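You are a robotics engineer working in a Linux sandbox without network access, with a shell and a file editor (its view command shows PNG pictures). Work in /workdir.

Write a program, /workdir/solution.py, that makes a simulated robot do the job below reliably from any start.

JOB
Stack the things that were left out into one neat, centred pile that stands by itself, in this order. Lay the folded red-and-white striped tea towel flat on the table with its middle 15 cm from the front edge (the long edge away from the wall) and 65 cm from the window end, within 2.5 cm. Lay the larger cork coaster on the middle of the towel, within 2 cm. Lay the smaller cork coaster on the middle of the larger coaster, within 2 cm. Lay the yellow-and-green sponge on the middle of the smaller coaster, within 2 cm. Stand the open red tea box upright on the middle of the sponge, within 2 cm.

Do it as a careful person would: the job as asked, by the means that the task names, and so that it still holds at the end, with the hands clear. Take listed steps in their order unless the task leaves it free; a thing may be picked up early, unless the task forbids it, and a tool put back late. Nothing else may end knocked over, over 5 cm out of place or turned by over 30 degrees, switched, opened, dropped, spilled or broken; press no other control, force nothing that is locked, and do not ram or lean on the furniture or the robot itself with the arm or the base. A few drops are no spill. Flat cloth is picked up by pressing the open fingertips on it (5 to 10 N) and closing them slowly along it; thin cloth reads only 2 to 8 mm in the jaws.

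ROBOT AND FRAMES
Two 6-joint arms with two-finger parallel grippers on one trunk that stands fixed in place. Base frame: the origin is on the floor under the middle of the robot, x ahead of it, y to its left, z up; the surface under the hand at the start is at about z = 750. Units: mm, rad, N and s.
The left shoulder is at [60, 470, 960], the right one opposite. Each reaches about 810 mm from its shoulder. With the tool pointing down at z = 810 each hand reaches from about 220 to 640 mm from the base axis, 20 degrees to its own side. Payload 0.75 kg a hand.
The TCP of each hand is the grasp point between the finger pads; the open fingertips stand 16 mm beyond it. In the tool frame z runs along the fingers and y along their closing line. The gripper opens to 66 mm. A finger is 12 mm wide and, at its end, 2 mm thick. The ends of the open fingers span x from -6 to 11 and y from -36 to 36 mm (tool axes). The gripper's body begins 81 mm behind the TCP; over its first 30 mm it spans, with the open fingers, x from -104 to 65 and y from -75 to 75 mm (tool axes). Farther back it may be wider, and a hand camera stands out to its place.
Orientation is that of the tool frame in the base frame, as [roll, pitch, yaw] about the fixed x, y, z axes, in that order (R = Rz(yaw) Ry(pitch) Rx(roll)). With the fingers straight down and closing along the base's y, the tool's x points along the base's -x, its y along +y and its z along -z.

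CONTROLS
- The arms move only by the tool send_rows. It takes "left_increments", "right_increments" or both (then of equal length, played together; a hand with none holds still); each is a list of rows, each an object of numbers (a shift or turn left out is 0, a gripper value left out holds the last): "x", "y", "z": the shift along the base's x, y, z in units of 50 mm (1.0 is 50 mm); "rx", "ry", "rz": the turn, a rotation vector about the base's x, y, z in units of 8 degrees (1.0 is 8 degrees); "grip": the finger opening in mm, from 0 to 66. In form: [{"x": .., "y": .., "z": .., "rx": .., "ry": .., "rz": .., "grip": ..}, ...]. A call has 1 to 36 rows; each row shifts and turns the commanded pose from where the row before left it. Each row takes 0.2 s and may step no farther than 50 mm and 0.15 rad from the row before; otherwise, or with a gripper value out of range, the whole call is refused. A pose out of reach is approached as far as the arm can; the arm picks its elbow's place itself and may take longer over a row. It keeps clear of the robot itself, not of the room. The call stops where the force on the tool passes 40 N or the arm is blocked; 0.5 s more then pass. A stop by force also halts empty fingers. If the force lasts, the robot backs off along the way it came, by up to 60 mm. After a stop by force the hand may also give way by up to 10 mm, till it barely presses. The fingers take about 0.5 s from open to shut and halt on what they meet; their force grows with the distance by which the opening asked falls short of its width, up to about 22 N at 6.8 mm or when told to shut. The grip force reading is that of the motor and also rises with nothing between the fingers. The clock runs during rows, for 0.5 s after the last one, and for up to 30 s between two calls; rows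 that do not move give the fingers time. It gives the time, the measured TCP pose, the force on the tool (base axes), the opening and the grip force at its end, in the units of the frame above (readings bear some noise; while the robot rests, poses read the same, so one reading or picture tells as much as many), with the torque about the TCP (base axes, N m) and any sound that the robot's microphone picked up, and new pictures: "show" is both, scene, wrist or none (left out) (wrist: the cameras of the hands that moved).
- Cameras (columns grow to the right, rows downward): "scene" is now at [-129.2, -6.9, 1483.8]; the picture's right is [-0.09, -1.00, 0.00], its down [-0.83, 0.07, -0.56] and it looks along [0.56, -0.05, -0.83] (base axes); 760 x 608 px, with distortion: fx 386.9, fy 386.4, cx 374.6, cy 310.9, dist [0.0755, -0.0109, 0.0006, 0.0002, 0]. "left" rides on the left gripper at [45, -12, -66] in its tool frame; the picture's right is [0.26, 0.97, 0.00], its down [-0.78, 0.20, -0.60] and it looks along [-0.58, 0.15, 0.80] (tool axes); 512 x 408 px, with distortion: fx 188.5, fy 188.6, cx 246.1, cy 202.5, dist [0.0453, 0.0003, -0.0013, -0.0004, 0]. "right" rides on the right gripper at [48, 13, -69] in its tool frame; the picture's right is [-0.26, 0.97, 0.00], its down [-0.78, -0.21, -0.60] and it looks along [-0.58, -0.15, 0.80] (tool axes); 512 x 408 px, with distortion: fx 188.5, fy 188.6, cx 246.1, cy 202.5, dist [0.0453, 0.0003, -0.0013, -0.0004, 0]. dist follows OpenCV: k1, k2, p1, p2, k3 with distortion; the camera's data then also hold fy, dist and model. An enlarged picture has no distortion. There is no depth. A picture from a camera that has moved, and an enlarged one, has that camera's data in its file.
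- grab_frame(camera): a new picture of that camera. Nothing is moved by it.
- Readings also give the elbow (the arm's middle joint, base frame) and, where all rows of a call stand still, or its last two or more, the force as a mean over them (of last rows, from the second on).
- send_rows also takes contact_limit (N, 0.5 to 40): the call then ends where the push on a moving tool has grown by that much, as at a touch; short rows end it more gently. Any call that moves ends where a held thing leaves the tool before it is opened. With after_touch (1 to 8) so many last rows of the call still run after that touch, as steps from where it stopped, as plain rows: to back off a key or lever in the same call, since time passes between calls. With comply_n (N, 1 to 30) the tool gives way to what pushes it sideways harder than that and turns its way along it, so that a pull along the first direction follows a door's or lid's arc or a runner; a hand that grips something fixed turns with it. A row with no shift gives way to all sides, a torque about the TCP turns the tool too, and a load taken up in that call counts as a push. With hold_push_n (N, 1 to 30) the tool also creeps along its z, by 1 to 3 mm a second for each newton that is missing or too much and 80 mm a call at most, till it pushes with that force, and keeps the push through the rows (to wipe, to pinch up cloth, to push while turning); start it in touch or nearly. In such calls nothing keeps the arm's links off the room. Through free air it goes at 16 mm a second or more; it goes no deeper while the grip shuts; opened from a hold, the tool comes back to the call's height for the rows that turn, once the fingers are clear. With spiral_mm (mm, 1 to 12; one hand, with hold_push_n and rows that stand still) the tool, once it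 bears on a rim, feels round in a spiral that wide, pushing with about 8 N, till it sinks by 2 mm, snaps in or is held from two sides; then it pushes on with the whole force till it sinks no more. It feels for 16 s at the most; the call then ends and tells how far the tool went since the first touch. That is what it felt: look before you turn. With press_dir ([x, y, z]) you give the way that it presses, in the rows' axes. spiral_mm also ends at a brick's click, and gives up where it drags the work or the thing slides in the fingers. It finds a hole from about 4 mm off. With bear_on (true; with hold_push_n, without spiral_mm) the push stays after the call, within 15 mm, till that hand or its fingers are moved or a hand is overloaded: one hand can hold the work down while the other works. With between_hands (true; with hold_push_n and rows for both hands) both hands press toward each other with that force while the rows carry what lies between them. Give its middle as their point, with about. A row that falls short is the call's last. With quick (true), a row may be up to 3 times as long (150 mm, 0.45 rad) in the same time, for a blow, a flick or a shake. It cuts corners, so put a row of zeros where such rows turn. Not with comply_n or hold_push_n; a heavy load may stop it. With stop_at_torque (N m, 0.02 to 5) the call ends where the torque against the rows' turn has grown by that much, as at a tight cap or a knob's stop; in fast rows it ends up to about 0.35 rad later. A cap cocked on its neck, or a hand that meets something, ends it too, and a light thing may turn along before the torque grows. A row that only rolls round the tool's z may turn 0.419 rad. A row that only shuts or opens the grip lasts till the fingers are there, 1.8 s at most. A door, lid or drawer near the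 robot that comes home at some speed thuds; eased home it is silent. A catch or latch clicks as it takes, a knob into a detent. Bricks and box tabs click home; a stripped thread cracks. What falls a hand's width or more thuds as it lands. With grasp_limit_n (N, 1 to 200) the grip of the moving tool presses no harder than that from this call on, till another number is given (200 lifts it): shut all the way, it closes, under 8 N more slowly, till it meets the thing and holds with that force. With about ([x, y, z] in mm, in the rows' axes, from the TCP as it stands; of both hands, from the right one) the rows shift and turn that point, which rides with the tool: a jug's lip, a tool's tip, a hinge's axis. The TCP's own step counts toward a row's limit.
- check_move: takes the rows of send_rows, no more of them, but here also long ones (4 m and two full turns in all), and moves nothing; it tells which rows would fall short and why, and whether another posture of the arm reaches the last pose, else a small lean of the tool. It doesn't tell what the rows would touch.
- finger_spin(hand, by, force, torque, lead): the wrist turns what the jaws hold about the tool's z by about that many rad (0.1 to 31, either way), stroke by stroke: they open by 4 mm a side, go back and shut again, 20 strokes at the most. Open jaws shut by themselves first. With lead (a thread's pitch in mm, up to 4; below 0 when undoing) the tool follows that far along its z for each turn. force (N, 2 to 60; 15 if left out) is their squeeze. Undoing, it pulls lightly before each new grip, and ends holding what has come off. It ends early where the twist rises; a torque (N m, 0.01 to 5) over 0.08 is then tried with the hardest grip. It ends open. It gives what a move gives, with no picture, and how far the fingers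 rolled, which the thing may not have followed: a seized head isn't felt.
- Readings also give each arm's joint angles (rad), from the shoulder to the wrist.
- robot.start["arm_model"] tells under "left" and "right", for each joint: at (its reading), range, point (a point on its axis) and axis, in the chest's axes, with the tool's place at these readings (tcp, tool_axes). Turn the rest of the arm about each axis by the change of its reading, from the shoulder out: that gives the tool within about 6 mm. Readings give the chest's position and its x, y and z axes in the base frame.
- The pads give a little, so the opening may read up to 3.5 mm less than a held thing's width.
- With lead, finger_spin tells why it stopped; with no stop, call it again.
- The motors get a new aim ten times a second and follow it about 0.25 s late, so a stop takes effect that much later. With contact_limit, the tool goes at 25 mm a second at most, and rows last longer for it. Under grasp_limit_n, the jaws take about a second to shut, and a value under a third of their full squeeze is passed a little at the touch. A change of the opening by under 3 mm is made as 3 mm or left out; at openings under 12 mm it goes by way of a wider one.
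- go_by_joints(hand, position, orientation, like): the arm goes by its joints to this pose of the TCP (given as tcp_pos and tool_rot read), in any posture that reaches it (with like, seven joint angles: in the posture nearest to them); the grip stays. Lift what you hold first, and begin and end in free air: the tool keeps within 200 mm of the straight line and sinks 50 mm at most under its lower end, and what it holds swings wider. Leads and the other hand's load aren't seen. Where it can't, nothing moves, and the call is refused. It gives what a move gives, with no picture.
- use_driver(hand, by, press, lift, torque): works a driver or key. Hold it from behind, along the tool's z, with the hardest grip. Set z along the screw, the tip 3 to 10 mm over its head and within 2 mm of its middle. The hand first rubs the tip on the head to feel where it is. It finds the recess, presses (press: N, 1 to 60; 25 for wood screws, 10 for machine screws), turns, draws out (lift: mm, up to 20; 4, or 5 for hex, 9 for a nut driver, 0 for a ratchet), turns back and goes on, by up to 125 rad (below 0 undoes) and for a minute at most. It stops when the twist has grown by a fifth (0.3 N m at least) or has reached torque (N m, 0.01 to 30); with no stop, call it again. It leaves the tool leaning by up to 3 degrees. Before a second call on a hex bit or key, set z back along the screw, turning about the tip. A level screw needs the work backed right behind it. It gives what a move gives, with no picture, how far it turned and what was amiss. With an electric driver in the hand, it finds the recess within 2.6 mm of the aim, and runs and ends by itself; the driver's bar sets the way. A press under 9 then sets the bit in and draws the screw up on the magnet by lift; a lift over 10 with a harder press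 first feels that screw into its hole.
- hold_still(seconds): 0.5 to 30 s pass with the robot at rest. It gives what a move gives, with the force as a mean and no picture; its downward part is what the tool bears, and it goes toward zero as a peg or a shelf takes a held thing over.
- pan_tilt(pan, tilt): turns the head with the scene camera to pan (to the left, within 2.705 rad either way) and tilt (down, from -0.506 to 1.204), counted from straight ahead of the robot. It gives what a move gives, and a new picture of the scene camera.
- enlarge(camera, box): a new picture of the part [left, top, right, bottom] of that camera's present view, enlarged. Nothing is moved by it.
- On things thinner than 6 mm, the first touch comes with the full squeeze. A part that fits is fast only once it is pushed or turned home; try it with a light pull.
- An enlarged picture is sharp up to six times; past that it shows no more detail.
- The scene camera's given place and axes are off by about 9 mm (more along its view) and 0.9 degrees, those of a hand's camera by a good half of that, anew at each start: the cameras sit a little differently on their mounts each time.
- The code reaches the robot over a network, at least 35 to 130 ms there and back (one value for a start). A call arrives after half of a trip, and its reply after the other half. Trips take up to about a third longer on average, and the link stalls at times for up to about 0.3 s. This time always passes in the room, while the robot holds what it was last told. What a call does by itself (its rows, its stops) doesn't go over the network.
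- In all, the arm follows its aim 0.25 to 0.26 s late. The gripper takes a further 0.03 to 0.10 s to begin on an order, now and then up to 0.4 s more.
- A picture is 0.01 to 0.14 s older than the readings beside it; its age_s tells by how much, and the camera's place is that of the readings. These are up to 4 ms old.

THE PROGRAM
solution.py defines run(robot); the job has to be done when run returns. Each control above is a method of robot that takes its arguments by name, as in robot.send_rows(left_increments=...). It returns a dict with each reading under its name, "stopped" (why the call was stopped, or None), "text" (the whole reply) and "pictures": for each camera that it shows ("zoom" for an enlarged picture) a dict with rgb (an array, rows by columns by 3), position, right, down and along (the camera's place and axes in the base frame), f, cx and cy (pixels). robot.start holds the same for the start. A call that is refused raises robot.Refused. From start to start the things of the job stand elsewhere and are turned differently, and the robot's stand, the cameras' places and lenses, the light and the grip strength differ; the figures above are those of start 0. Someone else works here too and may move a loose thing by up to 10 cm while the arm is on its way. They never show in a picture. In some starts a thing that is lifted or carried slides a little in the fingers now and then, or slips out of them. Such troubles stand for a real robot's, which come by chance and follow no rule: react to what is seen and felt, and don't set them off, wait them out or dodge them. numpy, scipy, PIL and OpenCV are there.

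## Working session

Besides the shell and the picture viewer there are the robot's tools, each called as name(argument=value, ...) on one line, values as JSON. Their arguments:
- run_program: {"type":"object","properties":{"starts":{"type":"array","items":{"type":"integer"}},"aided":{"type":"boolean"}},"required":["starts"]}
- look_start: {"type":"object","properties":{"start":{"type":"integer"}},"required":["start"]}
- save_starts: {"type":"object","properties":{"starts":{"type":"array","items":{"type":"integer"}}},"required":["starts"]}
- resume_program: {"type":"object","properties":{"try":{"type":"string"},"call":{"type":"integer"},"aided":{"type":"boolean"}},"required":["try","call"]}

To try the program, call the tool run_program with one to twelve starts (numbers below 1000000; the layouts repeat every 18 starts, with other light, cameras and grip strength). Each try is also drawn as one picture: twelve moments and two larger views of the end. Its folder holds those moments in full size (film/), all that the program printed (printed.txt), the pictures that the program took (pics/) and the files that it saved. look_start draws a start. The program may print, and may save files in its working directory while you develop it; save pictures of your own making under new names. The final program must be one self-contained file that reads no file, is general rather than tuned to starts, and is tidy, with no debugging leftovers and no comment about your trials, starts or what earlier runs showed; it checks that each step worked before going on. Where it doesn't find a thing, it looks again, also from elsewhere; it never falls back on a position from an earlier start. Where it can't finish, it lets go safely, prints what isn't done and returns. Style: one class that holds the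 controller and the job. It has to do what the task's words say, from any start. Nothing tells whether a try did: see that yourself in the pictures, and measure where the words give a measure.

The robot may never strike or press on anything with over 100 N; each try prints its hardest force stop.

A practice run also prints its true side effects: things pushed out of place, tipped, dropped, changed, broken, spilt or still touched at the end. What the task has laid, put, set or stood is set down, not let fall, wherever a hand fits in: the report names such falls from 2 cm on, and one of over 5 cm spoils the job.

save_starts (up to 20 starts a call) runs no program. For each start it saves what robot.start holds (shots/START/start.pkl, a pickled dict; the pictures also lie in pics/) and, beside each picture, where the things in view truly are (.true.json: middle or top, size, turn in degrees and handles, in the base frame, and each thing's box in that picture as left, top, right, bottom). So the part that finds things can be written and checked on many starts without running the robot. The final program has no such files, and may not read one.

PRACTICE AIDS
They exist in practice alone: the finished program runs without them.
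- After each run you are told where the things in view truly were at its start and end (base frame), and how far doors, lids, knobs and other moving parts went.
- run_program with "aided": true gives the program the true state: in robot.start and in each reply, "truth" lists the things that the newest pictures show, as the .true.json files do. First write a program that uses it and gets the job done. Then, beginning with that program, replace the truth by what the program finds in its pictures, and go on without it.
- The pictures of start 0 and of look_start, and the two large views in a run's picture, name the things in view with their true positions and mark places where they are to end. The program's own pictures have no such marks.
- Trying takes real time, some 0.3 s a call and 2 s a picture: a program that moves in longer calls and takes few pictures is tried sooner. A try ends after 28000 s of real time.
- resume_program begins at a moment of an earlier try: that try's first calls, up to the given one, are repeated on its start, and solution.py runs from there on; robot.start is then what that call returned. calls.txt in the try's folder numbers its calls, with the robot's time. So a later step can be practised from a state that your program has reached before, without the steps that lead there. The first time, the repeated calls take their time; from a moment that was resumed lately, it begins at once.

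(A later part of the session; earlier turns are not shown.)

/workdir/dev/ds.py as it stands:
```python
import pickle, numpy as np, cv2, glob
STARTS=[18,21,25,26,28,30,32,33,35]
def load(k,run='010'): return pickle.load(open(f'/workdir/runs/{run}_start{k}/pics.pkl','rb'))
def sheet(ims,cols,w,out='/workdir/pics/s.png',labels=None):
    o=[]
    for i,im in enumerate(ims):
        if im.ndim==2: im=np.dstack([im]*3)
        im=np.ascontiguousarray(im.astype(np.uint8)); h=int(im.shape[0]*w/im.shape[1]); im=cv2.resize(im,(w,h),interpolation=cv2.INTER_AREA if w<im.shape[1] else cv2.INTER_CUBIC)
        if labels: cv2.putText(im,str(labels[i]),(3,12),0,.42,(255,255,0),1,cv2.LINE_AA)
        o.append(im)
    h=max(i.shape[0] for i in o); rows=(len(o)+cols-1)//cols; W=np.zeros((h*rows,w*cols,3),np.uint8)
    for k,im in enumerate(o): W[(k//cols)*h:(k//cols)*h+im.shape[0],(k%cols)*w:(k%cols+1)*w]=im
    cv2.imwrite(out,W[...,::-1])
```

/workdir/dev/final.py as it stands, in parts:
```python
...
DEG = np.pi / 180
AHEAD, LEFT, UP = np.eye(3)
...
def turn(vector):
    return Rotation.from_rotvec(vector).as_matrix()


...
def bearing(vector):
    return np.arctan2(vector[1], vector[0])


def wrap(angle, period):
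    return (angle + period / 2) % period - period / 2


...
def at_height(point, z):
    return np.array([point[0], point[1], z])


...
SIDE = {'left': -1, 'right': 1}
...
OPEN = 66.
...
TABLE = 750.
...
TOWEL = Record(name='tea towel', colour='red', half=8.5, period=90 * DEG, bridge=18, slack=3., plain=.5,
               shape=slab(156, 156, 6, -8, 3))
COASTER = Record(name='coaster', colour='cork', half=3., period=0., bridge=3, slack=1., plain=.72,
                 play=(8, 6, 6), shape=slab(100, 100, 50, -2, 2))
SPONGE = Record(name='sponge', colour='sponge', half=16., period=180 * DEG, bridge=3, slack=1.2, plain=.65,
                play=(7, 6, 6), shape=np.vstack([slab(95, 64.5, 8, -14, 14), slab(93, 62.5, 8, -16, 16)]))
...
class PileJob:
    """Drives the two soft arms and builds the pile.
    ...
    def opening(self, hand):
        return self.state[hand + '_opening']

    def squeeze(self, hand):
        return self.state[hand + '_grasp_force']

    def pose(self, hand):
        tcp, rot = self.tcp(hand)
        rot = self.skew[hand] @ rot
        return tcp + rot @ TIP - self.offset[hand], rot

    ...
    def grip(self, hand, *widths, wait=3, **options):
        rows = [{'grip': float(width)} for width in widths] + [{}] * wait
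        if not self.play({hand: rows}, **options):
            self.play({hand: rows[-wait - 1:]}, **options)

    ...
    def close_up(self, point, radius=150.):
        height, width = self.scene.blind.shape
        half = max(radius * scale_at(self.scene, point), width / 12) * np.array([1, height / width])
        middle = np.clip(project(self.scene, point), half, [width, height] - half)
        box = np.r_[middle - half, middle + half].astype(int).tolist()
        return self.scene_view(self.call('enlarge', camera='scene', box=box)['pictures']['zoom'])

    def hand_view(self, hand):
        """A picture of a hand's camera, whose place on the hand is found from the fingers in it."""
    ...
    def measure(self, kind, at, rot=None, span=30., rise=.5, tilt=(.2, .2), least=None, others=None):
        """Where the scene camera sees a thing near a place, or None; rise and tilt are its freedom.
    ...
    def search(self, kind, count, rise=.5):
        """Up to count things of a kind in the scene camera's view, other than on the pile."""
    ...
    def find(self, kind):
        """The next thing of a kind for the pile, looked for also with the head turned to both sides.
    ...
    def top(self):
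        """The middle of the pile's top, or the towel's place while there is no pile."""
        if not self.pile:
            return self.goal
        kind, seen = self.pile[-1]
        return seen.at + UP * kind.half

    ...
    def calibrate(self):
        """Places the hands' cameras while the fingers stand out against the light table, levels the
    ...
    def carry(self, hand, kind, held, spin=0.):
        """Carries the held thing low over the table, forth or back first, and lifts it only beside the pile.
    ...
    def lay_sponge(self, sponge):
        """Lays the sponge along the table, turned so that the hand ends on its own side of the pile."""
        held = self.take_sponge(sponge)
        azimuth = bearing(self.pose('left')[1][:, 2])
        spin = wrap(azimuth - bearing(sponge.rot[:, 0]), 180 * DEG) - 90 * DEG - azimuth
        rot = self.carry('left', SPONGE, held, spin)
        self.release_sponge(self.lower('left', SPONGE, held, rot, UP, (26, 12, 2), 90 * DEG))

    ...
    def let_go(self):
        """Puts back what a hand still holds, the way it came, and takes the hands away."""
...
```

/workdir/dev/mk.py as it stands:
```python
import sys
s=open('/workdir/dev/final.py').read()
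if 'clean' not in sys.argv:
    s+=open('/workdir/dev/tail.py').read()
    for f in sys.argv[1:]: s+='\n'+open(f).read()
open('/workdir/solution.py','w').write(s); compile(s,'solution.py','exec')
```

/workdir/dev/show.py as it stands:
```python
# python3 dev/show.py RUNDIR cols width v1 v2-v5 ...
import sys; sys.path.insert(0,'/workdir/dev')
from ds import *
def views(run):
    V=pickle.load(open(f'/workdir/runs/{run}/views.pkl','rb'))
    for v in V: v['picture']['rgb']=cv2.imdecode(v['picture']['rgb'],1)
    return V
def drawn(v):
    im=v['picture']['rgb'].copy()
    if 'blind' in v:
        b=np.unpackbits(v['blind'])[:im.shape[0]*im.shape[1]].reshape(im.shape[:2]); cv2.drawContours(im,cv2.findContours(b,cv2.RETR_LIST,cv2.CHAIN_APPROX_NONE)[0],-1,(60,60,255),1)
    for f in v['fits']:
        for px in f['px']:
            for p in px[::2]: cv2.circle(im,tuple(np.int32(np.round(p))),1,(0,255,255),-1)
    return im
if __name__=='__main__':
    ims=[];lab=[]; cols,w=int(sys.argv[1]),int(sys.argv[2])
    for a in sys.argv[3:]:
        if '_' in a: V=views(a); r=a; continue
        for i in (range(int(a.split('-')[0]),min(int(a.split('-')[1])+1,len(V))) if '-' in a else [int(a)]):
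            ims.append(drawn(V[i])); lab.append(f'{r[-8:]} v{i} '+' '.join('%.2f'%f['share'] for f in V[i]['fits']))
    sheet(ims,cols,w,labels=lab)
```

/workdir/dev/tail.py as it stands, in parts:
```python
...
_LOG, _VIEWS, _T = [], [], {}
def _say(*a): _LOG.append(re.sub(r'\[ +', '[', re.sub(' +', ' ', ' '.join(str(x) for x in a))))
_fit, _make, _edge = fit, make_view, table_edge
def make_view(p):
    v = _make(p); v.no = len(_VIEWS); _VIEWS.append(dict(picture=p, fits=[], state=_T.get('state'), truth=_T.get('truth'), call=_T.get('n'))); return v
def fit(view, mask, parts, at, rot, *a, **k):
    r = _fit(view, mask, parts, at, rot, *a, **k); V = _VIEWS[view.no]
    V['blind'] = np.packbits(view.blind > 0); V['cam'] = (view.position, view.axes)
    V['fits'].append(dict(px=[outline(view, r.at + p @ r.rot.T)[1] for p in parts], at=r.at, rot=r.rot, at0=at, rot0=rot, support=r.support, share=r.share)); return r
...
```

View /workdir/pics/s.png

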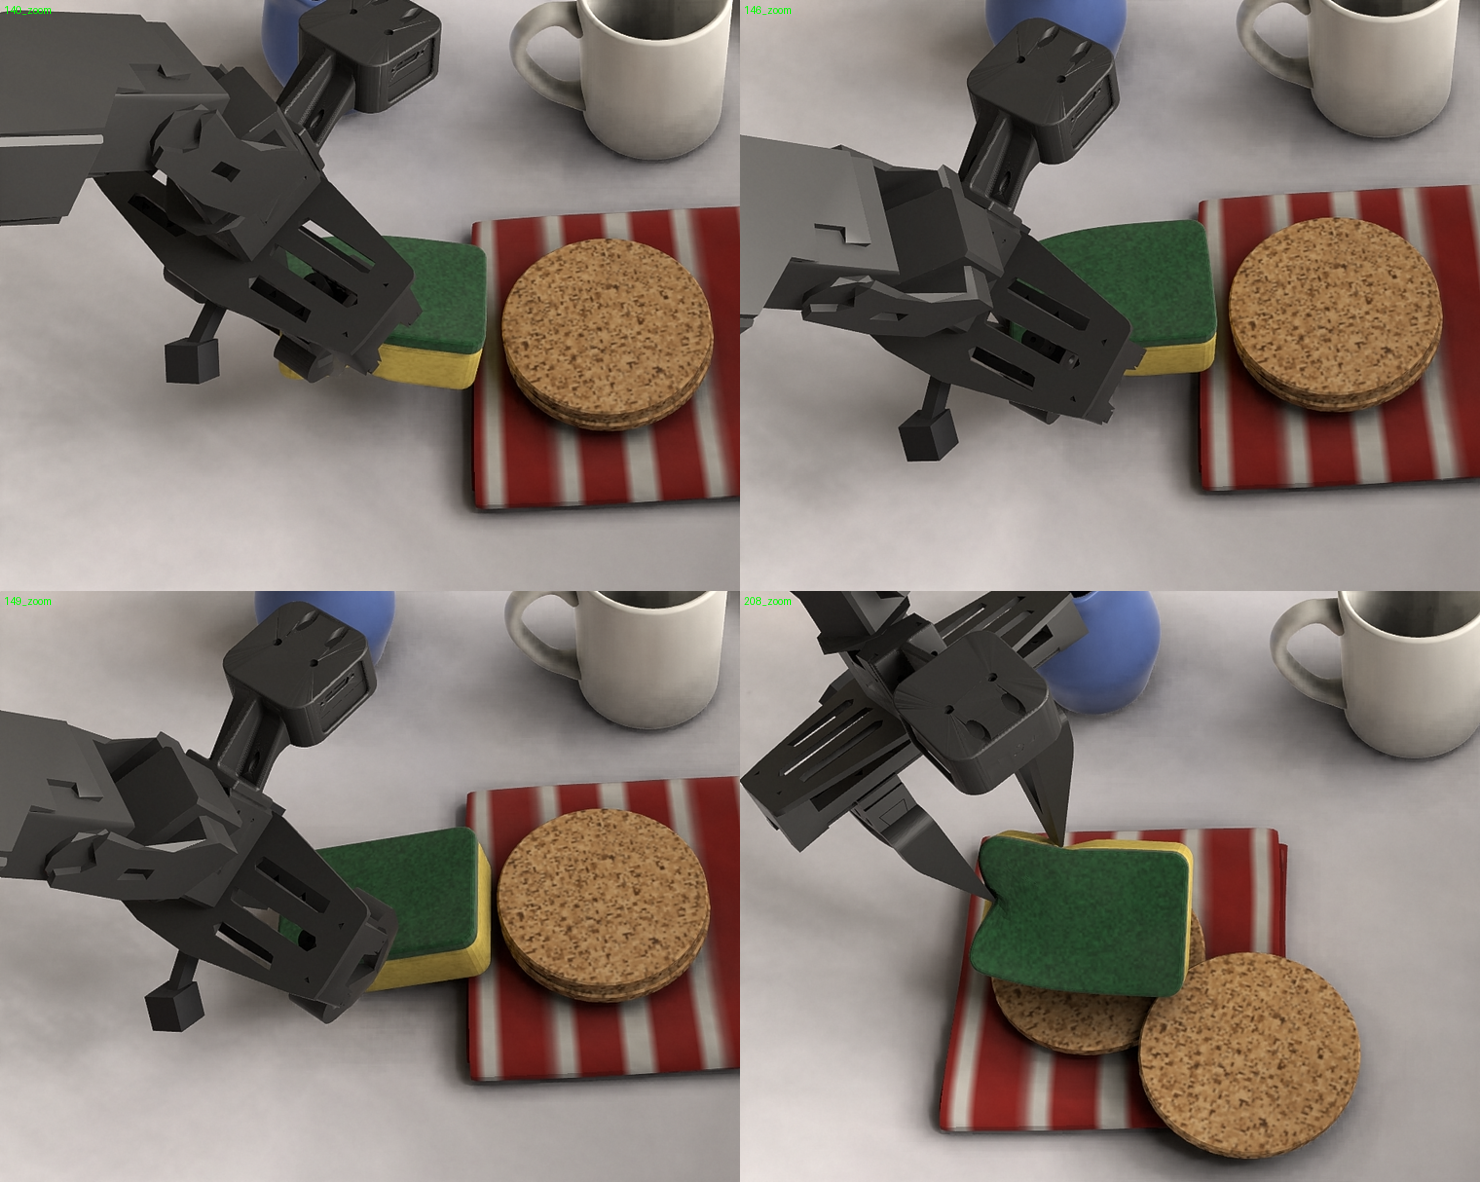

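```bash
cd /workdir
cat > dev/x10.py <<'E'
def _setup(job, layers=3):
    job.let_go()
    for h in SIDE: job.grip(h, OPEN)
    job.calibrate()
    towel = job.find(TOWEL); job.goal = at_height(towel.at, TABLE); job.pile = [(TOWEL, towel)]
    x0 = round((towel.at[0] - 150) / 50) * 50
    T = [np.array(t['centre']) for t in _T['truth'] if 'towel' in t['name']][0]; d = at_height(towel.at - T, 0)
    job.stands = [np.array([x0 + 300, -100, 848.]) + d, np.array([x0 + 350, 70, 853.]) + d]
    up = job.measure(COASTER, at_height(towel.at, 775.5), least=.3)
    job.pile += [(COASTER, Record(at=up.at - 6 * UP, rot=np.eye(3))), (COASTER, up)]

def _peek(job, tag):
    job.close_up(job.pose('left')[0])
    _say('PEEK', tag, 'v%d' % (len(_VIEWS) - 1), [(t['name'][:7], t['centre'], t.get('tilt')) for t in _T['truth'] if 'sponge' in t['name'] or 'towel' in t['name'] or 'coaster' in t['name']])

def EXPERIMENT(job):
    _setup(job)
    mv = job.move
    def move(*a, **k):
        mv(*a, **k)
        if job.holder: _peek(job, 'move')
    job.move = move
    job.lay_sponge(job.find(SPONGE))
    job.let_go()
E
python3 dev/mk.py dev/x10.py
```

```text
(no output)
```

resume_program(try="067_start101", call=101, aided=true)

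```text
start 101: the program ran to its end; ended at 189 s after 49 calls; force stops 0; side effects: none; picture: runs/068_start101/film.png
truly, at the start (base frame, mm): folded tea towel middle [283.0, 327.0, 758.0], turned 88.0 degrees; table top [580.0, 150.0, 750.0], turned -90.0 degrees; coaster middle [500.0, -100.0, 848.0], turned -90.0 degrees; coaster middle [550.0, 70.0, 853.0], turned -90.0 degrees; sponge middle [599.0, 202.0, 766.0]; tea box middle [312.0, -275.0, 789.0], turned -90.0 degrees; mug middle [510.0, -82.0, 797.0], turned 90.0 degrees; blue ice cream ball middle [563.0, -220.0, 779.0], turned -10.0 degrees; green ice cream ball middle [581.0, -188.0, 779.0], turned -50.0 degrees; blue ice cream ball middle [580.0, -208.0, 767.0], turned 110.0 degrees; green ice cream ball middle [578.0, -233.0, 767.0], turned 150.0 degrees; milk jug middle [568.0, 70.0, 800.0], turned 0.0 degrees; small bowl middle [600.0, -220.0, 773.0], turned -90.0 degrees; green ice cream ball middle [618.0, -188.0, 779.0], turned -90.0 degrees; green ice cream ball middle [600.0, -220.0, 767.0], turned -90.0 degrees; green ice cream ball middle [599.0, -245.0, 767.0], turned -50.0 degrees
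truly, at the end (base frame, mm): folded tea towel middle [355.0, 47.0, 758.0], turned 89.0 degrees; table top [580.0, 150.0, 750.0], turned -90.0 degrees; coaster middle [353.0, 50.0, 770.0], turned -74.0 degrees; coaster middle [358.0, 47.0, 776.0], turned -89.0 degrees; sponge middle [350.0, 46.0, 795.0]; tea box middle [312.0, -275.0, 789.0], turned -90.0 degrees; mug middle [520.0, 445.0, 797.0], turned 110.0 degrees; paper straw middle [523.0, 631.0, 858.0], turned -84.0 degrees; tall glass middle [540.0, 550.0, 825.0], turned -90.0 degrees; paper straw middle [535.0, 635.0, 858.0], turned -50.0 degrees; paper straw middle [495.0, 680.0, 858.0], turned 145.0 degrees; paper straw middle [550.0, 657.0, 858.0], turned -14.0 degrees; cocoa biscuit middle [555.0, -459.0, 761.0], turned -90.0 degrees; paper straw middle [548.0, 671.0, 858.0], turned 15.0 degrees; cocoa biscuit middle [555.0, -511.0, 761.0], turned -86.0 degrees; pint glass middle [520.0, 661.0, 825.0], turned -90.0 degrees
truly, parts that move: syrup pump slides from 0 (shut) to 13 (open) mm: -0 at the start, -0 to -0 on the way, -0 at the end
```

```bash
cd /workdir; sed -n '/lay_sponge/,$p' runs/068_start101/log.txt | cut -c1-260
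```

```text
== lay_sponge <[602.8 202.3 766. ] yaw 90 tilt 0.0 sup 0.99 sh 0.99>
== take_sponge <[602.8 202.3 766. ] yaw 90 tilt 0.0 sup 0.99 sh 0.99>
 #15 swing_to l [569.1 250.8 931.4] [-0.7 0.5 -0.6] F [-21. 9. -3.] op 65.6 0.1 [21 32 65 6 70 -25]
 #16 grip l [569.7 250. 931.6] F [-19. 8. -2.] op 65.6 0.1 [21 33 65 6 70 -25]
 #17 move l [585.3 235.9 832.2] [1.4 -0.2 0.2] F [-17. 7. 2.] op 65.6 0.1 [22 42 67 6 58 -26]
 v12 look sponge off [-3. -0.5 -2.3] skew [-3.3 0. 4.4] sup 0.99 sh 0.91 mount 0.69 [0.2 2.3 0.2]
 #19 move l [583.5 237.9 792.9] [-0.4 1.8 -1.1] F [1. 0. 6.] op 65.6 0.1 [23 46 68 3 55 -28]
 v13 look sponge off [-3.9 -1. -1.7] skew [-3.8 0.7 4.2] sup 1.00 sh 0.75 mount 0.69 [0.2 2.3 0.2]
 #21 move l [584.2 235.9 759.5] [0.3 -0.2 1.5] F [7. -3. 5.] op 65.6 0.1 [23 49 70 3 49 -28]
 #22 move l [586.9 232.6 756.5] [-1.3 0.8 -1.5] F [-21. 9. 4.] op 65.6 0.0 [24 50 68 3 50 -28]
 #23 grip l [587.2 232.3 756.4] F [-20. 8. 3.] op 37.8 2.6 [24 50 68 3 50 -28]
 STOP stopped in row 2 (left hand): the held thing left the tool; the commanded p | 
 #25 grip l [587.4 232.1 756.5] F [-0. -0. 1.] op 32.8 3.9 [24 50 68 3 50 -28]
 #26 move l [587.9 230.8 819.8] [0.5 -1.3 8.8] F [-4. 1. -9.] op 32.8 3.7 [24 44 67 3 57 -28]
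PEEK move v14 [('folded ', [355.0, 47.0, 758.0], 0), ('coaster', [353.0, 50.0, 770.0], 0), ('coaster', [358.0, 47.0, 776.0], 0), ('sponge', [599.0, 199.0, 828.0], None)]
 #28 move l [341.6 231.3 821. ] [4.1 -0.8 10. ] F [12. -10. -3.] op 32.8 3.5 [42 10 126 -3 31 -5]
PEEK move v15 [('folded ', [355.0, 47.0, 758.0], 0), ('coaster', [353.0, 50.0, 770.0], 0), ('coaster', [358.0, 47.0, 776.0], 0), ('sponge', [351.0, 197.0, 828.0], None)]
== lower left sponge <[-33.3 -10.2 -1.5] yaw 46 tilt 166.1>
 #30 move l [338.3 80.6 817.1] [0.8 1.2 6.1] F [-8. 16. 0.] op 32.8 3.7 [57 27 98 -7 43 12]
PEEK move v16 [('folded ', [355.0, 47.0, 758.0], 0), ('coaster', [353.0, 50.0, 770.0], 0), ('coaster', [358.0, 47.0, 776.0], 0), ('sponge', [346.0, 45.0, 825.0], None)]
 #32 move l [337.4 79.3 812.3] [-0. -0. 1.3] F [-10. 15. 1.] op 32.8 3.8 [57 28 98 -7 43 12]
PEEK move v17 [('folded ', [355.0, 47.0, 758.0], 0), ('coaster', [353.0, 50.0, 770.0], 0), ('coaster', [358.0, 47.0, 776.0], 0), ('sponge', [345.0, 44.0, 820.0], None)]
 v18 measure sponge exp [352.8 49.5 821.8] <[351.6 45. 819.5] yaw 82 tilt 6.3 sup 0.97 sh 0.49> TRUE [345.0, 44.0, 820.0] yaw None tilt None
 watch <[-35. -14.2 1.3] yaw 55 tilt 159.8>
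 #35 move l [335.9 78.8 806.2] [1.3 -1.9 10.8] F [10. -15. -4.] op 32.8 3.5 [59 26 105 -15 33 29]
PEEK move v19 [('folded ', [355.0, 47.0, 758.0], 0), ('coaster', [353.0, 50.0, 770.0], 0), ('coaster', [358.0, 47.0, 776.0], 0), ('sponge', [347.0, 48.0, 818.0], None)]
 #37 move l [334.7 81.5 796.3] [0.1 0.9 0.8] F [0. 0. 4.] op 32.8 4.3 [59 27 105 -15 32 29]
PEEK move v20 [('folded ', [355.0, 47.0, 758.0], 0), ('coaster', [353.0, 50.0, 770.0], 0), ('coaster', [358.0, 47.0, 776.0], 0), ('sponge', [346.0, 50.0, 807.0], None)]
 v21 measure sponge exp [353. 50.4 807.5] <[351.5 51.4 807.4] yaw 90 tilt 0.6 sup 1.00 sh 0.51> TRUE [346.0, 50.0, 807.0] yaw None tilt None
 watch <[-33.3 -14.3 0.7] yaw 55 tilt 160.0>
 #40 move l [337.7 78.4 788.2] [1.5 -1.4 2.4] F [-8. 14. 2.] op 32.8 3.7 [59 29 104 -16 32 29]
PEEK move v22 [('folded ', [355.0, 47.0, 758.0], 0), ('coaster', [353.0, 50.0, 770.0], 0), ('coaster', [358.0, 47.0, 776.0], 0), ('sponge', [349.0, 47.0, 799.0], None)]
== release_sponge <[-33.3 -14.3 0.7] yaw 55 tilt 160.0>
 #42 grip l [338.7 77.6 788.5] F [-1. 3. 3.] op 66.0 0.1 [59 29 104 -17 31 30]
 v23 measure sponge exp [352.8 49.5 794.5] <[354.4 45.6 794.6] yaw 96 tilt 0.5 sup 1.00 sh 0.52> TRUE [350.0, 46.0, 795.0] yaw None tilt None
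 #44 move l [329.5 84.7 796.3] [2.9 -2.2 5.1] F [9. -14. -6.] op 66.0 0.0 [59 26 107 -17 31 31]
 #45 move l [322.5 90.3 815.1] [2.2 -1.5 4.9] F [9. -14. -8.] op 66.0 0.1 [60 23 108 -17 33 30]
 v24 measure sponge exp [354.4 45.6 794.6] <[354.4 45.6 794.6] yaw 96 tilt 0.5 sup 0.99 sh 0.61> TRUE [350.0, 46.0, 795.0] yaw None tilt None
== let_go
 #47 move l [312.2 98.3 862.2] [2.5 -1.8 5.1] F [8. -12. -5.] op 66.0 0.1 [61 15 109 -15 39 29]
 #48 move l [312.5 96.3 953.4] [0.3 -2. 3.4] F [-2. 2. -10.] op 66.0 0.0 [61 8 100 -12 54 24]
 #49 swing_to l [320.4 429.5 1055.8] [0.4 -0.5 0.8] F [11. -3. 4.] op 66.0 0.0 [9 -18 106 0 91 9]
t 188.6
```

```bash
cd /workdir; cat > dev/x11.py <<'E'
exec(open('/workdir/dev/x10.py').read().split('def EXPERIMENT')[0]) if False else None
E
python3 - <<'E'
base=open('/workdir/dev/x10.py').read().split('def EXPERIMENT')[0]
open('/workdir/dev/xbase.py','w').write(base+'''
def _sagged_take(job, sag):
    """Takes the sponge with a flatter hand and pretends it was the usual one."""
    best, take = job.best_corner, PileJob.take_sponge
    def take_sponge(sponge):
        corner, inward, rot = best(sponge)
        flat = turn(-sag * DEG * rot[:, 1]) @ rot
        job.best_corner = lambda s: (corner, inward, rot)
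        mv = job.move
        def move(hand, tip, r, *a, **k):
            mv(hand, tip, flat if tip[2] < 765 and job.holder is None else r, *a, **k)
        job.move = move
        try: held = take(job, sponge)
        finally: job.move = mv; job.best_corner = best
        tip, r = job.pose('left')
        nominal = turn(sag * DEG * r[:, 1]) @ r
        held = Record(at=nominal.T @ r @ held.at, rot=nominal.T @ r @ held.rot)
        job.move('left', tip + 50 * np.sin(sag * DEG) * UP * 1.6, nominal, free=False)
        job.lifted = 50 * np.sin(sag * DEG) * 1.6
        return held
    job.take_sponge = take_sponge
''')
open('/workdir/dev/x11.py','w').write('''
def EXPERIMENT(job):
    _setup(job)
    data = []
    for sag in (0, 15, 25, 35):
        _sagged_take(job, sag)
        sponge = job.find(SPONGE)
        held = job.take_sponge(sponge)
        azimuth = bearing(job.pose('left')[1][:, 2])
        spin = wrap(azimuth - bearing(sponge.rot[:, 0]), 180 * DEG) - 90 * DEG - azimuth
        job.carry('left', SPONGE, held, spin)
        tip, rot = job.pose('left')
        sv = job.close_up(tip + rot @ held.at); truth = _T['truth']; hv = job.hand_view('left')
        data.append(dict(sag=sag, tip=tip, rot=rot, held=held, scene=sv, hand=hv, truth=truth, opening=job.opening('left'), squeeze=job.squeeze('left')))
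        _peek(job, sag)
        job.let_go()
    pickle.dump(data, open('sag.pkl', 'wb'))
''')
E
python3 dev/mk.py dev/xbase.py dev/x11.py; for s in 95 96 97 98 102; do echo $s; grep -n pan_tilt runs/067_start$s/calls.txt | cut -d: -f2 | tr '\n' ';'; echo; done; python3 - <<'E'
import json,glob
for s in range(18):
    for f in glob.glob(f'/workdir/shots/{s}/pics/*scene.true.json')[:1]:
        T=json.load(open(f)); T=T if isinstance(T,list) else T.get('things',T)
        print(s,[(t['name'][:6],t.get('centre')) for t in T if t['name'] in('sponge','tea box')])
E
```

```text
95
7 4.9 s pan_tilt;8 6.1 s pan_tilt;10 8.3 s pan_tilt;19 21.6 s pan_tilt;36 48.5 s pan_tilt;63 89.4 s pan_tilt;88 130.0 s pan_tilt;92 131.8 s pan_tilt;123 180.1 s pan_tilt;
96
7 5.1 s pan_tilt;8 6.3 s pan_tilt;10 8.5 s pan_tilt;25 32.9 s pan_tilt;53 75.5 s pan_tilt;78 115.6 s pan_tilt;82 117.3 s pan_tilt;119 170.4 s pan_tilt;
97
7 5.6 s pan_tilt;8 6.8 s pan_tilt;10 9.0 s pan_tilt;25 34.2 s pan_tilt;54 77.9 s pan_tilt;79 120.0 s pan_tilt;83 121.9 s pan_tilt;111 164.2 s pan_tilt;
98
7 5.1 s pan_tilt;8 6.2 s pan_tilt;10 8.4 s pan_tilt;25 32.2 s pan_tilt;52 72.8 s pan_tilt;79 114.2 s pan_tilt;83 115.7 s pan_tilt;115 162.6 s pan_tilt;
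102
7 5.3 s pan_tilt;8 6.5 s pan_tilt;10 8.7 s pan_tilt;32 36.5 s pan_tilt;61 79.7 s pan_tilt;79 108.6 s pan_tilt;82 110.6 s pan_tilt;85 112.7 s pan_tilt;124 172.0 s pan_tilt;129 173.9 s pan_tilt;158 217.4 s pan_tilt;
0 [('sponge', [575.0, 260.0, 766.0]), ('tea bo', [395.0, -156.0, 789.0])]
1 [('sponge', [517.0, 289.0, 766.0]), ('tea bo', [394.0, -282.0, 789.0])]
2 [('sponge', [554.0, 256.0, 766.0]), ('tea bo', [405.0, -192.0, 789.0])]
3 [('sponge', [616.0, 193.0, 766.0]), ('tea bo', [370.0, -247.0, 789.0])]
4 [('sponge', [609.0, 296.0, 766.0]), ('tea bo', [466.0, -229.0, 789.0])]
5 [('sponge', [595.0, 218.0, 766.0]), ('tea bo', [369.0, -362.0, 789.0])]
6 [('sponge', [564.0, 308.0, 766.0]), ('tea bo', [308.0, -153.0, 789.0])]
7 [('sponge', [593.0, 177.0, 766.0]), ('tea bo', [421.0, -113.0, 789.0])]
8 [('sponge', [468.0, 344.0, 766.0]), ('tea bo', [299.0, -278.0, 789.0])]
9 [('sponge', [581.0, 247.0, 766.0]), ('tea bo', [335.0, -327.0, 789.0])]
10 [('sponge', [647.0, 310.0, 766.0]), ('tea bo', [454.0, -124.0, 789.0])]
11 [('sponge', [599.0, 202.0, 766.0]), ('tea bo', [312.0, -275.0, 789.0])]
12 [('sponge', [541.0, 196.0, 766.0]), ('tea bo', [269.0, -250.0, 789.0])]
13 [('sponge', [597.0, 293.0, 766.0]), ('tea bo', [320.0, -222.0, 789.0])]
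14 [('sponge', [601.0, 173.0, 766.0]), ('tea bo', [348.0, -162.0, 789.0])]
15 [('sponge', [558.0, 227.0, 766.0]), ('tea bo', [349.0, -275.0, 789.0])]
16 [('sponge', [594.0, 268.0, 766.0]), ('tea bo', [313.0, -329.0, 789.0])]
17 [('sponge', [617.0, 277.0, 766.0]), ('tea bo', [280.0, -247.0, 789.0])]
```

resume_program(try="067_start101", call=101, aided=true)

```text
start 101: the program ran to its end; ended at 307 s after 104 calls; force stops 0; side effects: none; picture: runs/069_start101/film.png
truly, at the start (base frame, mm): folded tea towel middle [283.0, 327.0, 758.0], turned 88.0 degrees; table top [580.0, 150.0, 750.0], turned -90.0 degrees; coaster middle [500.0, -100.0, 848.0], turned -90.0 degrees; coaster middle [550.0, 70.0, 853.0], turned -90.0 degrees; sponge middle [599.0, 202.0, 766.0]; tea box middle [312.0, -275.0, 789.0], turned -90.0 degrees; mug middle [510.0, -82.0, 797.0], turned 90.0 degrees; blue ice cream ball middle [563.0, -220.0, 779.0], turned -10.0 degrees; green ice cream ball middle [581.0, -188.0, 779.0], turned -50.0 degrees; blue ice cream ball middle [580.0, -208.0, 767.0], turned 110.0 degrees; green ice cream ball middle [578.0, -233.0, 767.0], turned 150.0 degrees; milk jug middle [568.0, 70.0, 800.0], turned 0.0 degrees; small bowl middle [600.0, -220.0, 773.0], turned -90.0 degrees; green ice cream ball middle [618.0, -188.0, 779.0], turned -90.0 degrees; green ice cream ball middle [600.0, -220.0, 767.0], turned -90.0 degrees; green ice cream ball middle [599.0, -245.0, 767.0], turned -50.0 degrees
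truly, at the end (base frame, mm): folded tea towel middle [355.0, 47.0, 758.0], turned 89.0 degrees; table top [580.0, 150.0, 750.0], turned -90.0 degrees; coaster middle [353.0, 50.0, 770.0], turned -74.0 degrees; coaster middle [358.0, 47.0, 776.0], turned -89.0 degrees; sponge middle [517.0, 214.0, 766.0]; tea box middle [312.0, -275.0, 789.0], turned -90.0 degrees; milk jug middle [568.0, 70.0, 800.0], turned 0.0 degrees; mug middle [520.0, 445.0, 797.0], turned 110.0 degrees; opened yoghurt bottle middle [665.0, 350.0, 799.0], turned 80.0 degrees; mug middle [510.0, -82.0, 797.0], turned 90.0 degrees; crumpled foil lid middle [701.0, 282.0, 753.0], turned -38.0 degrees; tall glass middle [540.0, 550.0, 825.0], turned -90.0 degrees; cocoa biscuit middle [555.0, -459.0, 761.0], turned -90.0 degrees; cocoa biscuit middle [555.0, -511.0, 761.0], turned -86.0 degrees; round glass middle [660.0, 480.0, 796.0], turned -90.0 degrees; side plate middle [575.0, -485.0, 760.0], turned -90.0 degrees
truly, parts that move: syrup pump slides from 0 (shut) to 13 (open) mm: -0 at the start, -0 to -0 on the way, -0 at the end
^^^^^^^^^^^^^^^^^^^^^^^^^^^^^^^^^^^^^^^^^^^^^^^^^^^^^^
  File "solution.py", line 1276, in g
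    try: r = f(self, *a, **k)
             ~^^^^^^^^^^^^^^^
  File "solution.py", line 532, in move
    self.check_hold(hand)
    ~~~~~~~~~~~~~~~^^^^^^
  File "solution.py", line 478, in check_hold
    raise RuntimeError('the %s hand has lost its hold' % hand)
RuntimeError: the left hand has lost its hold
```

```bash
cd /workdir; sed -n '/take_sponge/,$p' runs/069_start101/log.txt | grep -v "^ *File\|^    " | cut -c1-200 | grep -n "==\|PEEK\|STOP\|grip\|!!\|measure" | cut -c1-230; grep PEEK runs/069_start101/log.txt | grep -o "v[0-9]*" | tr '\n' ' '
```

```text
1:== take_sponge <[602.9 202.1 766. ] yaw 90 tilt 0.0 sup 0.99 sh 0.99>
3: #16 grip l [570.3 249.9 931.8] F [-19. 8. -4.] op 65.6 0.0 [21 33 64 6 70 -25]
10: STOP stopped in row 3 (left hand): the held thing left the tool; the commanded p | 
11: #24 grip l [589.1 231.3 758.4] F [-2. 0. -0.] op 37.6 3.0 [24 50 67 3 51 -27]
15:PEEK 0 v16 [('folded ', [355.0, 47.0, 758.0], 0), ('coaster', [353.0, 50.0, 770.0], 0), ('coaster', [358.0, 47.0, 776.0], 0), ('sponge', [350.0, 199.0, 824.0], None)]
16:== let_go
20: #34 grip l [592.4 232.8 764.4] F [-20. 9. 4.] op 62.4 0.2 [24 50 67 3 50 -27]
24: v18 measure sponge exp [607. 204.3 766. ] <[606.6 201.8 766. ] yaw 88 tilt 0.0 sup 0.99 sh 0.99> TRUE [603.0, 202.0, 766.0] yaw None tilt None
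25:== take_sponge <[606.6 201.8 766. ] yaw 88 tilt 0.0 sup 0.99 sh 0.99>
27: #41 grip l [575.9 250. 931.2] F [-22. 9. -4.] op 66.0 0.1 [21 34 62 6 71 -28]
35: #49 grip l [592.5 230.4 757.2] F [-8. 3. 4.] op 37.6 2.7 [20 45 82 23 30 -49]
36: STOP stopped in row 1 (left hand): the held thing left the tool; the commanded p | 
37: STOP stopped in row 2 (left hand): the held thing left the tool; the commanded p | 
38: #51 grip l [592.7 230.4 757.1] F [0. 0. 1.] op 32.8 3.7 [20 45 82 23 30 -49]
42:PEEK 15 v23 [('folded ', [355.0, 47.0, 758.0], 0), ('coaster', [353.0, 50.0, 770.0], 0), ('coaster', [358.0, 47.0, 776.0], 0), ('sponge', [351.0, 196.0, 818.0], None)]
43:== let_go
47: #61 grip l [594.7 232.2 765.5] F [20. -8. -7.] op 57.6 0.1 [20 44 83 23 30 -50]
51: v25 measure sponge exp [612.5 204.7 766. ] <[612. 202.7 766.1] yaw 83 tilt 0.0 sup 1.00 sh 1.00> TRUE [608.0, 203.0, 766.0] yaw None tilt None
52:== take_sponge <[612. 202.7 766.1] yaw 83 tilt 0.0 sup 1.00 sh 1.00>
54: #68 grip l [586.5 253.4 931.9] F [-20. 8. -5.] op 65.6 0.0 [20 37 58 8 73 -34]
61: #75 grip l [600.4 233.6 756.7] F [-7. 2. 5.] op 38.2 1.1 [17 45 87 52 27 -84]
62: #76 grip l [600.4 234.4 756.2] F [-16. 5. 6.] op 33.6 1.4 [17 45 86 51 27 -83]
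66:PEEK 25 v30 [('folded ', [355.0, 47.0, 758.0], 0), ('coaster', [353.0, 50.0, 770.0], 0), ('coaster', [358.0, 47.0, 776.0], 0), ('sponge', [348.0, 198.0, 794.0], None)]
67:== let_go
71: #86 grip l [599.4 237.5 755.3] F [4. -1. 5.] op 58.4 0.1 [16 45 87 51 27 -83]
75: v32 measure sponge exp [616.7 206.7 766. ] <[616.1 205.2 766. ] yaw 76 tilt 0.0 sup 0.99 sh 0.99> TRUE [612.0, 205.0, 766.0] yaw None tilt None
76:== take_sponge <[616.1 205.2 766. ] yaw 76 tilt 0.0 sup 0.99 sh 0.99>
78: #93 grip l [595.7 258.6 931.6] F [-22. 6. -3.] op 66.0 0.0 [18 40 52 10 77 -42]
85: #100 grip l [611.8 236.1 758.7] F [-6. 0. 4.] op 38.2 0.8 [12 48 86 75 34 -112]
86: #101 grip l [610.6 236.3 757.2] F [-8. 2. 4.] op 31.8 0.8 [12 48 86 74 34 -112]
89:!! move RuntimeError('the left hand has lost its hold')
v16 v23 v30 
```

```bash
cd /workdir; python3 dev/show.py 3 500 069_start101 14 21 28 15 22 29
```

```text
(no output)
```

View /workdir/pics/s.png

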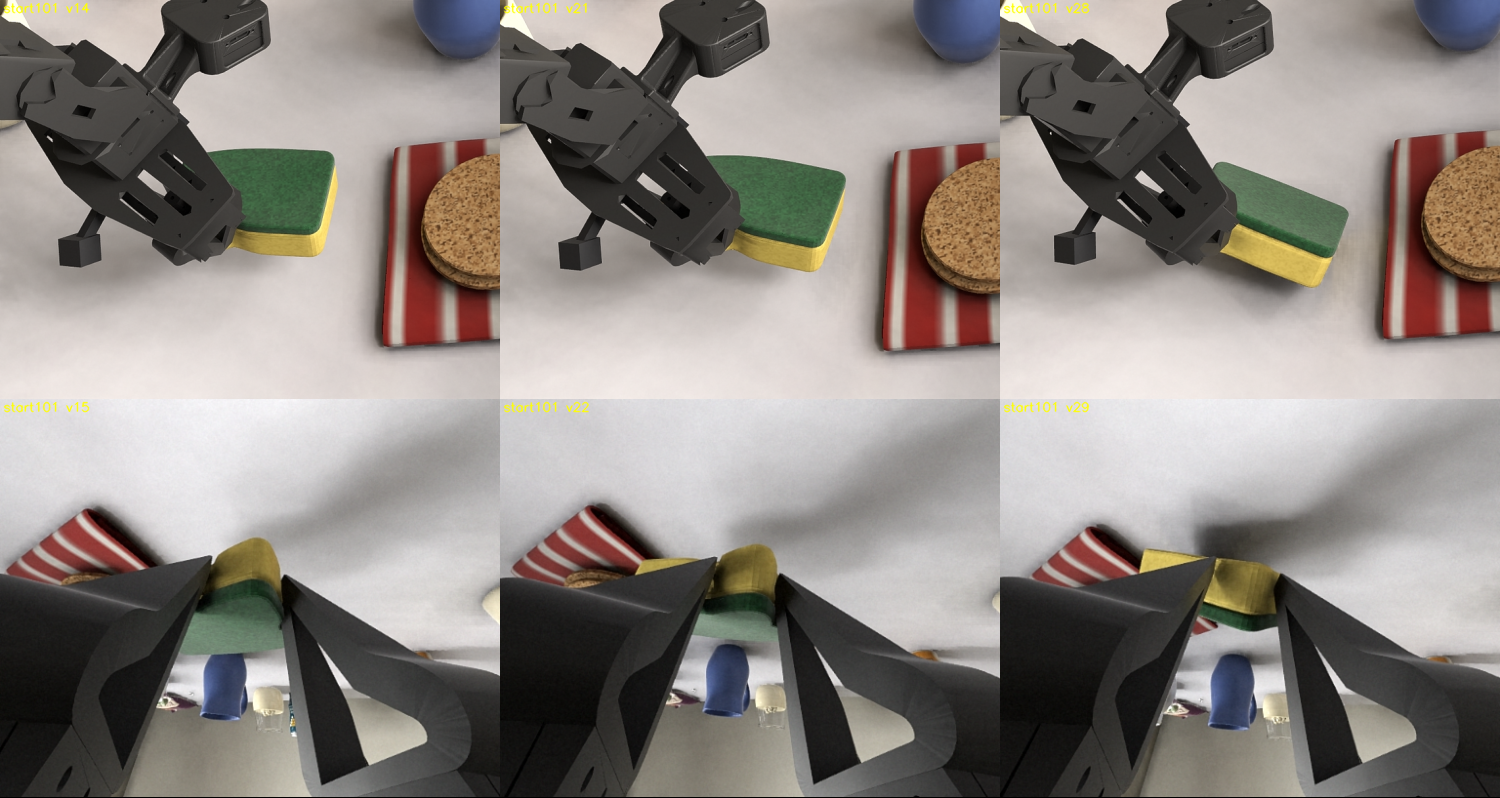

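```bash
cd /workdir; cat > dev/x11.py <<'E'
def EXPERIMENT(job):
    _setup(job)
    data = []
    for sag in (0, 14, 20, 25):
        _sagged_take(job, sag)
        try:
            sponge = job.find(SPONGE)
            held = job.take_sponge(sponge)
            azimuth = bearing(job.pose('left')[1][:, 2])
            spin = wrap(azimuth - bearing(sponge.rot[:, 0]), 180 * DEG) - 90 * DEG - azimuth
            job.carry('left', SPONGE, held, spin)
            tip, rot = job.pose('left')
            sv = job.close_up(tip + rot @ held.at); truth = _T['truth']
            data.append(dict(sag=sag, tip=tip, rot=rot, held=held, scene=sv, truth=truth, top=job.top(), opening=job.opening('left'), squeeze=job.squeeze('left')))
            pickle.dump(data, open('sag.pkl', 'wb'))
        except RuntimeError as e: print(sag, e)
        job.let_go()
E
python3 dev/mk.py dev/xbase.py dev/x11.py
```

```text
(no output)
```

resume_program(try="067_start101", call=101, aided=true)

```text
start 101: the program ran to its end; ended at 318 s after 108 calls; force stops 0; side effects: none; picture: runs/070_start101/film.png
truly, at the start (base frame, mm): folded tea towel middle [283.0, 327.0, 758.0], turned 88.0 degrees; table top [580.0, 150.0, 750.0], turned -90.0 degrees; coaster middle [500.0, -100.0, 848.0], turned -90.0 degrees; coaster middle [550.0, 70.0, 853.0], turned -90.0 degrees; sponge middle [599.0, 202.0, 766.0]; tea box middle [312.0, -275.0, 789.0], turned -90.0 degrees; mug middle [510.0, -82.0, 797.0], turned 90.0 degrees; blue ice cream ball middle [563.0, -220.0, 779.0], turned -10.0 degrees; green ice cream ball middle [581.0, -188.0, 779.0], turned -50.0 degrees; blue ice cream ball middle [580.0, -208.0, 767.0], turned 110.0 degrees; green ice cream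 ball middle [578.0, -233.0, 767.0], turned 150.0 degrees; milk jug middle [568.0, 70.0, 800.0], turned 0.0 degrees; small bowl middle [600.0, -220.0, 773.0], turned -90.0 degrees; green ice cream ball middle [618.0, -188.0, 779.0], turned -90.0 degrees; green ice cream ball middle [600.0, -220.0, 767.0], turned -90.0 degrees; green ice cream ball middle [599.0, -245.0, 767.0], turned -50.0 degrees
truly, at the end (base frame, mm): folded tea towel middle [355.0, 47.0, 758.0], turned 89.0 degrees; table top [580.0, 150.0, 750.0], turned -90.0 degrees; coaster middle [353.0, 50.0, 770.0], turned -74.0 degrees; coaster middle [358.0, 47.0, 776.0], turned -89.0 degrees; sponge middle [614.0, 203.0, 766.0]; tea box middle [312.0, -275.0, 789.0], turned -90.0 degrees; mug middle [520.0, 445.0, 797.0], turned 110.0 degrees; paper straw middle [523.0, 631.0, 858.0], turned -84.0 degrees; tall glass middle [540.0, 550.0, 825.0], turned -90.0 degrees; paper straw middle [535.0, 635.0, 858.0], turned -50.0 degrees; paper straw middle [495.0, 680.0, 858.0], turned 145.0 degrees; paper straw middle [550.0, 657.0, 858.0], turned -14.0 degrees; cocoa biscuit middle [555.0, -459.0, 761.0], turned -90.0 degrees; paper straw middle [548.0, 671.0, 858.0], turned 15.0 degrees; cocoa biscuit middle [555.0, -511.0, 761.0], turned -86.0 degrees; pint glass middle [520.0, 661.0, 825.0], turned -90.0 degrees
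truly, parts that move: syrup pump slides from 0 (shut) to 13 (open) mm: -0 at the start, -0 to -0 on the way, -0 at the end
```

resume_program(try="067_start98", call=83, aided=true)

```text
start 98: the program ran to its end; ended at 317 s after 119 calls; force stops 0; side effects: none; picture: runs/071_start98/film.png
truly, at the start (base frame, mm): folded tea towel middle [312.0, 232.0, 758.0], turned -93.0 degrees; table top [630.0, 150.0, 750.0], turned -90.0 degrees; coaster middle [550.0, -100.0, 848.0], turned -90.0 degrees; coaster middle [600.0, 70.0, 853.0], turned -90.0 degrees; sponge middle [468.0, 344.0, 766.0]; tea box middle [299.0, -278.0, 789.0], turned -90.0 degrees; mug middle [560.0, -82.0, 797.0], turned 90.0 degrees; milk jug middle [618.0, 70.0, 800.0], turned 0.0 degrees
truly, at the end (base frame, mm): folded tea towel middle [400.0, 53.0, 758.0], turned -92.0 degrees; table top [630.0, 150.0, 750.0], turned -90.0 degrees; coaster middle [395.0, 57.0, 770.0], turned -76.0 degrees; coaster middle [402.0, 53.0, 776.0], turned -92.0 degrees; sponge middle [472.0, 351.0, 766.0]; tea box middle [299.0, -278.0, 789.0], turned -90.0 degrees; mug middle [570.0, 445.0, 797.0], turned 110.0 degrees; tall glass middle [590.0, 550.0, 825.0], turned -90.0 degrees; cocoa biscuit middle [605.0, -459.0, 761.0], turned -90.0 degrees; paper straw middle [598.0, 671.0, 858.0], turned 15.0 degrees; pint glass middle [570.0, 661.0, 825.0], turned -90.0 degrees; paper straw middle [592.0, 682.0, 858.0], turned 48.0 degrees; cocoa biscuit middle [605.0, -511.0, 761.0], turned -86.0 degrees; side plate middle [625.0, -485.0, 760.0], turned -90.0 degrees
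truly, parts that move: window handle turns from 0 (shut) to 90 (open) degrees: 0 at the start, 0 to 0 on the way, 0 at the end; kitchen scale tare button slides from 0 (shut) to 2 (open) mm: -0 at the start, -0 to -0 on the way, -0 at the end
```

resume_program(try="067_start96", call=82, aided=true)

```text
start 96: the program ran to its end; ended at 224 s after 78 calls; force stops 0; side effects: sponge tipped; picture: runs/072_start96/film.png
truly, at the start (base frame, mm): folded tea towel middle [352.0, 271.0, 758.0], turned 10.0 degrees; table top [630.0, 150.0, 750.0], turned -90.0 degrees; coaster middle [550.0, -100.0, 848.0], turned -90.0 degrees; coaster middle [600.0, 70.0, 853.0], turned -90.0 degrees; sponge middle [564.0, 308.0, 766.0]; tea box middle [308.0, -153.0, 789.0], turned -90.0 degrees; mug middle [560.0, -82.0, 797.0], turned 90.0 degrees; blue ice cream ball middle [613.0, -220.0, 779.0], turned -10.0 degrees; green ice cream ball middle [631.0, -188.0, 779.0], turned -50.0 degrees; blue ice cream ball middle [630.0, -208.0, 767.0], turned 110.0 degrees; milk jug middle [618.0, 70.0, 800.0], turned 0.0 degrees; green ice cream ball middle [628.0, -233.0, 767.0], turned 150.0 degrees; small bowl middle [650.0, -220.0, 773.0], turned -90.0 degrees; green ice cream ball middle [668.0, -188.0, 779.0], turned -90.0 degrees; green ice cream ball middle [650.0, -221.0, 767.0], turned -90.0 degrees; green ice cream ball middle [649.0, -245.0, 767.0], turned -50.0 degrees
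truly, at the end (base frame, mm): folded tea towel middle [399.0, 51.0, 758.0], turned 3.0 degrees; table top [630.0, 150.0, 750.0], turned -90.0 degrees; coaster middle [397.0, 57.0, 770.0], turned -77.0 degrees; coaster middle [400.0, 55.0, 776.0], turned -90.0 degrees; sponge middle [412.0, 269.0, 783.0]; tea box middle [308.0, -153.0, 789.0], turned -90.0 degrees; mug middle [570.0, 445.0, 797.0], turned 110.0 degrees; tall glass middle [590.0, 550.0, 825.0], turned -90.0 degrees; cocoa biscuit middle [605.0, -459.0, 761.0], turned -90.0 degrees; pint glass middle [570.0, 661.0, 825.0], turned -90.0 degrees; cocoa biscuit middle [605.0, -511.0, 761.0], turned -86.0 degrees; side plate middle [625.0, -485.0, 760.0], turned -90.0 degrees
truly, parts that move: window handle turns from 0 (shut) to 90 (open) degrees: 0 at the start, 0 to 0 on the way, 0 at the end; syrup pump slides from 0 (shut) to 13 (open) mm: -0 at the start, -0 to -0 on the way, -0 at the end; cold key of the frother slides from 0 (shut) to 2 (open) mm: -0 at the start, -0 to -0 on the way, -0 at the end
14 the left hand has lost its hold
20 the sponge is not to be seen
25 the sponge is not to be seen
```

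```bash
cd /workdir; cat > /tmp/st.py <<'E'
import glob,re
rows=[]
for f in sorted(glob.glob('runs/0[3-6]*/log.txt')):
    L=open(f).read().split('\n')
    for i,l in enumerate(L):
        if l.startswith('== take_sponge') and int(f[5:8])<68:
            g=[];t=None;st=0
            for m in L[i+1:i+45]:
                if m.startswith('== take_sponge') or m.startswith('== let_go'): break
                if 'STOP' in m and 'left the tool' in m: st+=1
                k=re.search(r'grip l .* op ([\d.]+) ([\d.]+)',m)
                if k and float(k[1])<45: g.append((float(k[1]),float(k[2])))
                k=re.search(r'measure sponge exp \[(.*?)\] <\[(.*?)\] yaw \S+ tilt (\S+) sup (\S+) sh (\S+)>',m)
                if k and t is None and g: t=(float(k[3]),k[4].rstrip('>'),k[5],round(float(k[2].split()[2])-float(k[1].split()[2]),1))
            rows.append((f[5:-8],g,st,t))
for r in rows[-70:]: print(*r)
E
python3 /tmp/st.py
```

```text
030_start74 [(37.4, 3.5)] 1 (6.0, '0.81', '0.58', -1.4)
030_start76 [(36.3, 2.9)] 1 (6.1, '0.82', '0.58', 3.9)
030_start82 [(38.3, 3.0)] 0 (7.2, '0.87', '0.60', 3.6)
049_start77 [(38.4, 3.1)] 0 (6.9, '0.98', '0.45', -1.8)
049_start78 [(37.2, 3.2)] 2 (6.6, '0.84', '0.61', 1.7)
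049_start79 [(37.0, 3.1)] 1 (7.5, '0.93', '0.45', -1.8)
049_start80 [(36.8, 2.7), (32.2, 3.7)] 2 (5.5, '0.78', '0.55', 1.9)
049_start83 [(37.8, 2.4), (31.9, 4.3)] 2 (6.5, '0.97', '0.47', -2.6)
049_start84 [(37.0, 2.8)] 1 (6.5, '0.99', '0.49', -2.6)
054_start85 [(37.8, 3.4)] 1 (6.6, '0.82', '0.58', 4.7)
054_start86 [(37.1, 2.8)] 1 (9.4, '0.87', '0.46', -3.3)
054_start88 [(37.8, 3.2)] 0 (7.4, '0.86', '0.57', 5.0)
054_start89 [(36.9, 4.1)] 0 (6.3, '0.78', '0.59', -2.9)
054_start90 [(37.9, 3.1)] 1 (7.4, '0.83', '0.62', -1.9)
057_start100 [(37.1, 3.1)] 0 (0.6, '0.90', '0.67', -5.3)
057_start100 [(36.7, 3.3)] 1 (7.6, '0.86', '0.47', -9.3)
057_start91 [(37.2, 2.9)] 0 (7.2, '0.80', '0.61', -2.2)
057_start92 [(37.4, 3.3)] 1 (6.7, '0.83', '0.60', 3.8)
057_start93 [(38.3, 2.3), (32.3, 3.5)] 1 (7.8, '0.92', '0.44', -1.7)
057_start94 [(38.1, 3.2)] 0 (5.3, '0.82', '0.57', 2.8)
057_start99 [(37.0, 3.0)] 0 (7.0, '0.87', '0.64', 1.5)
```

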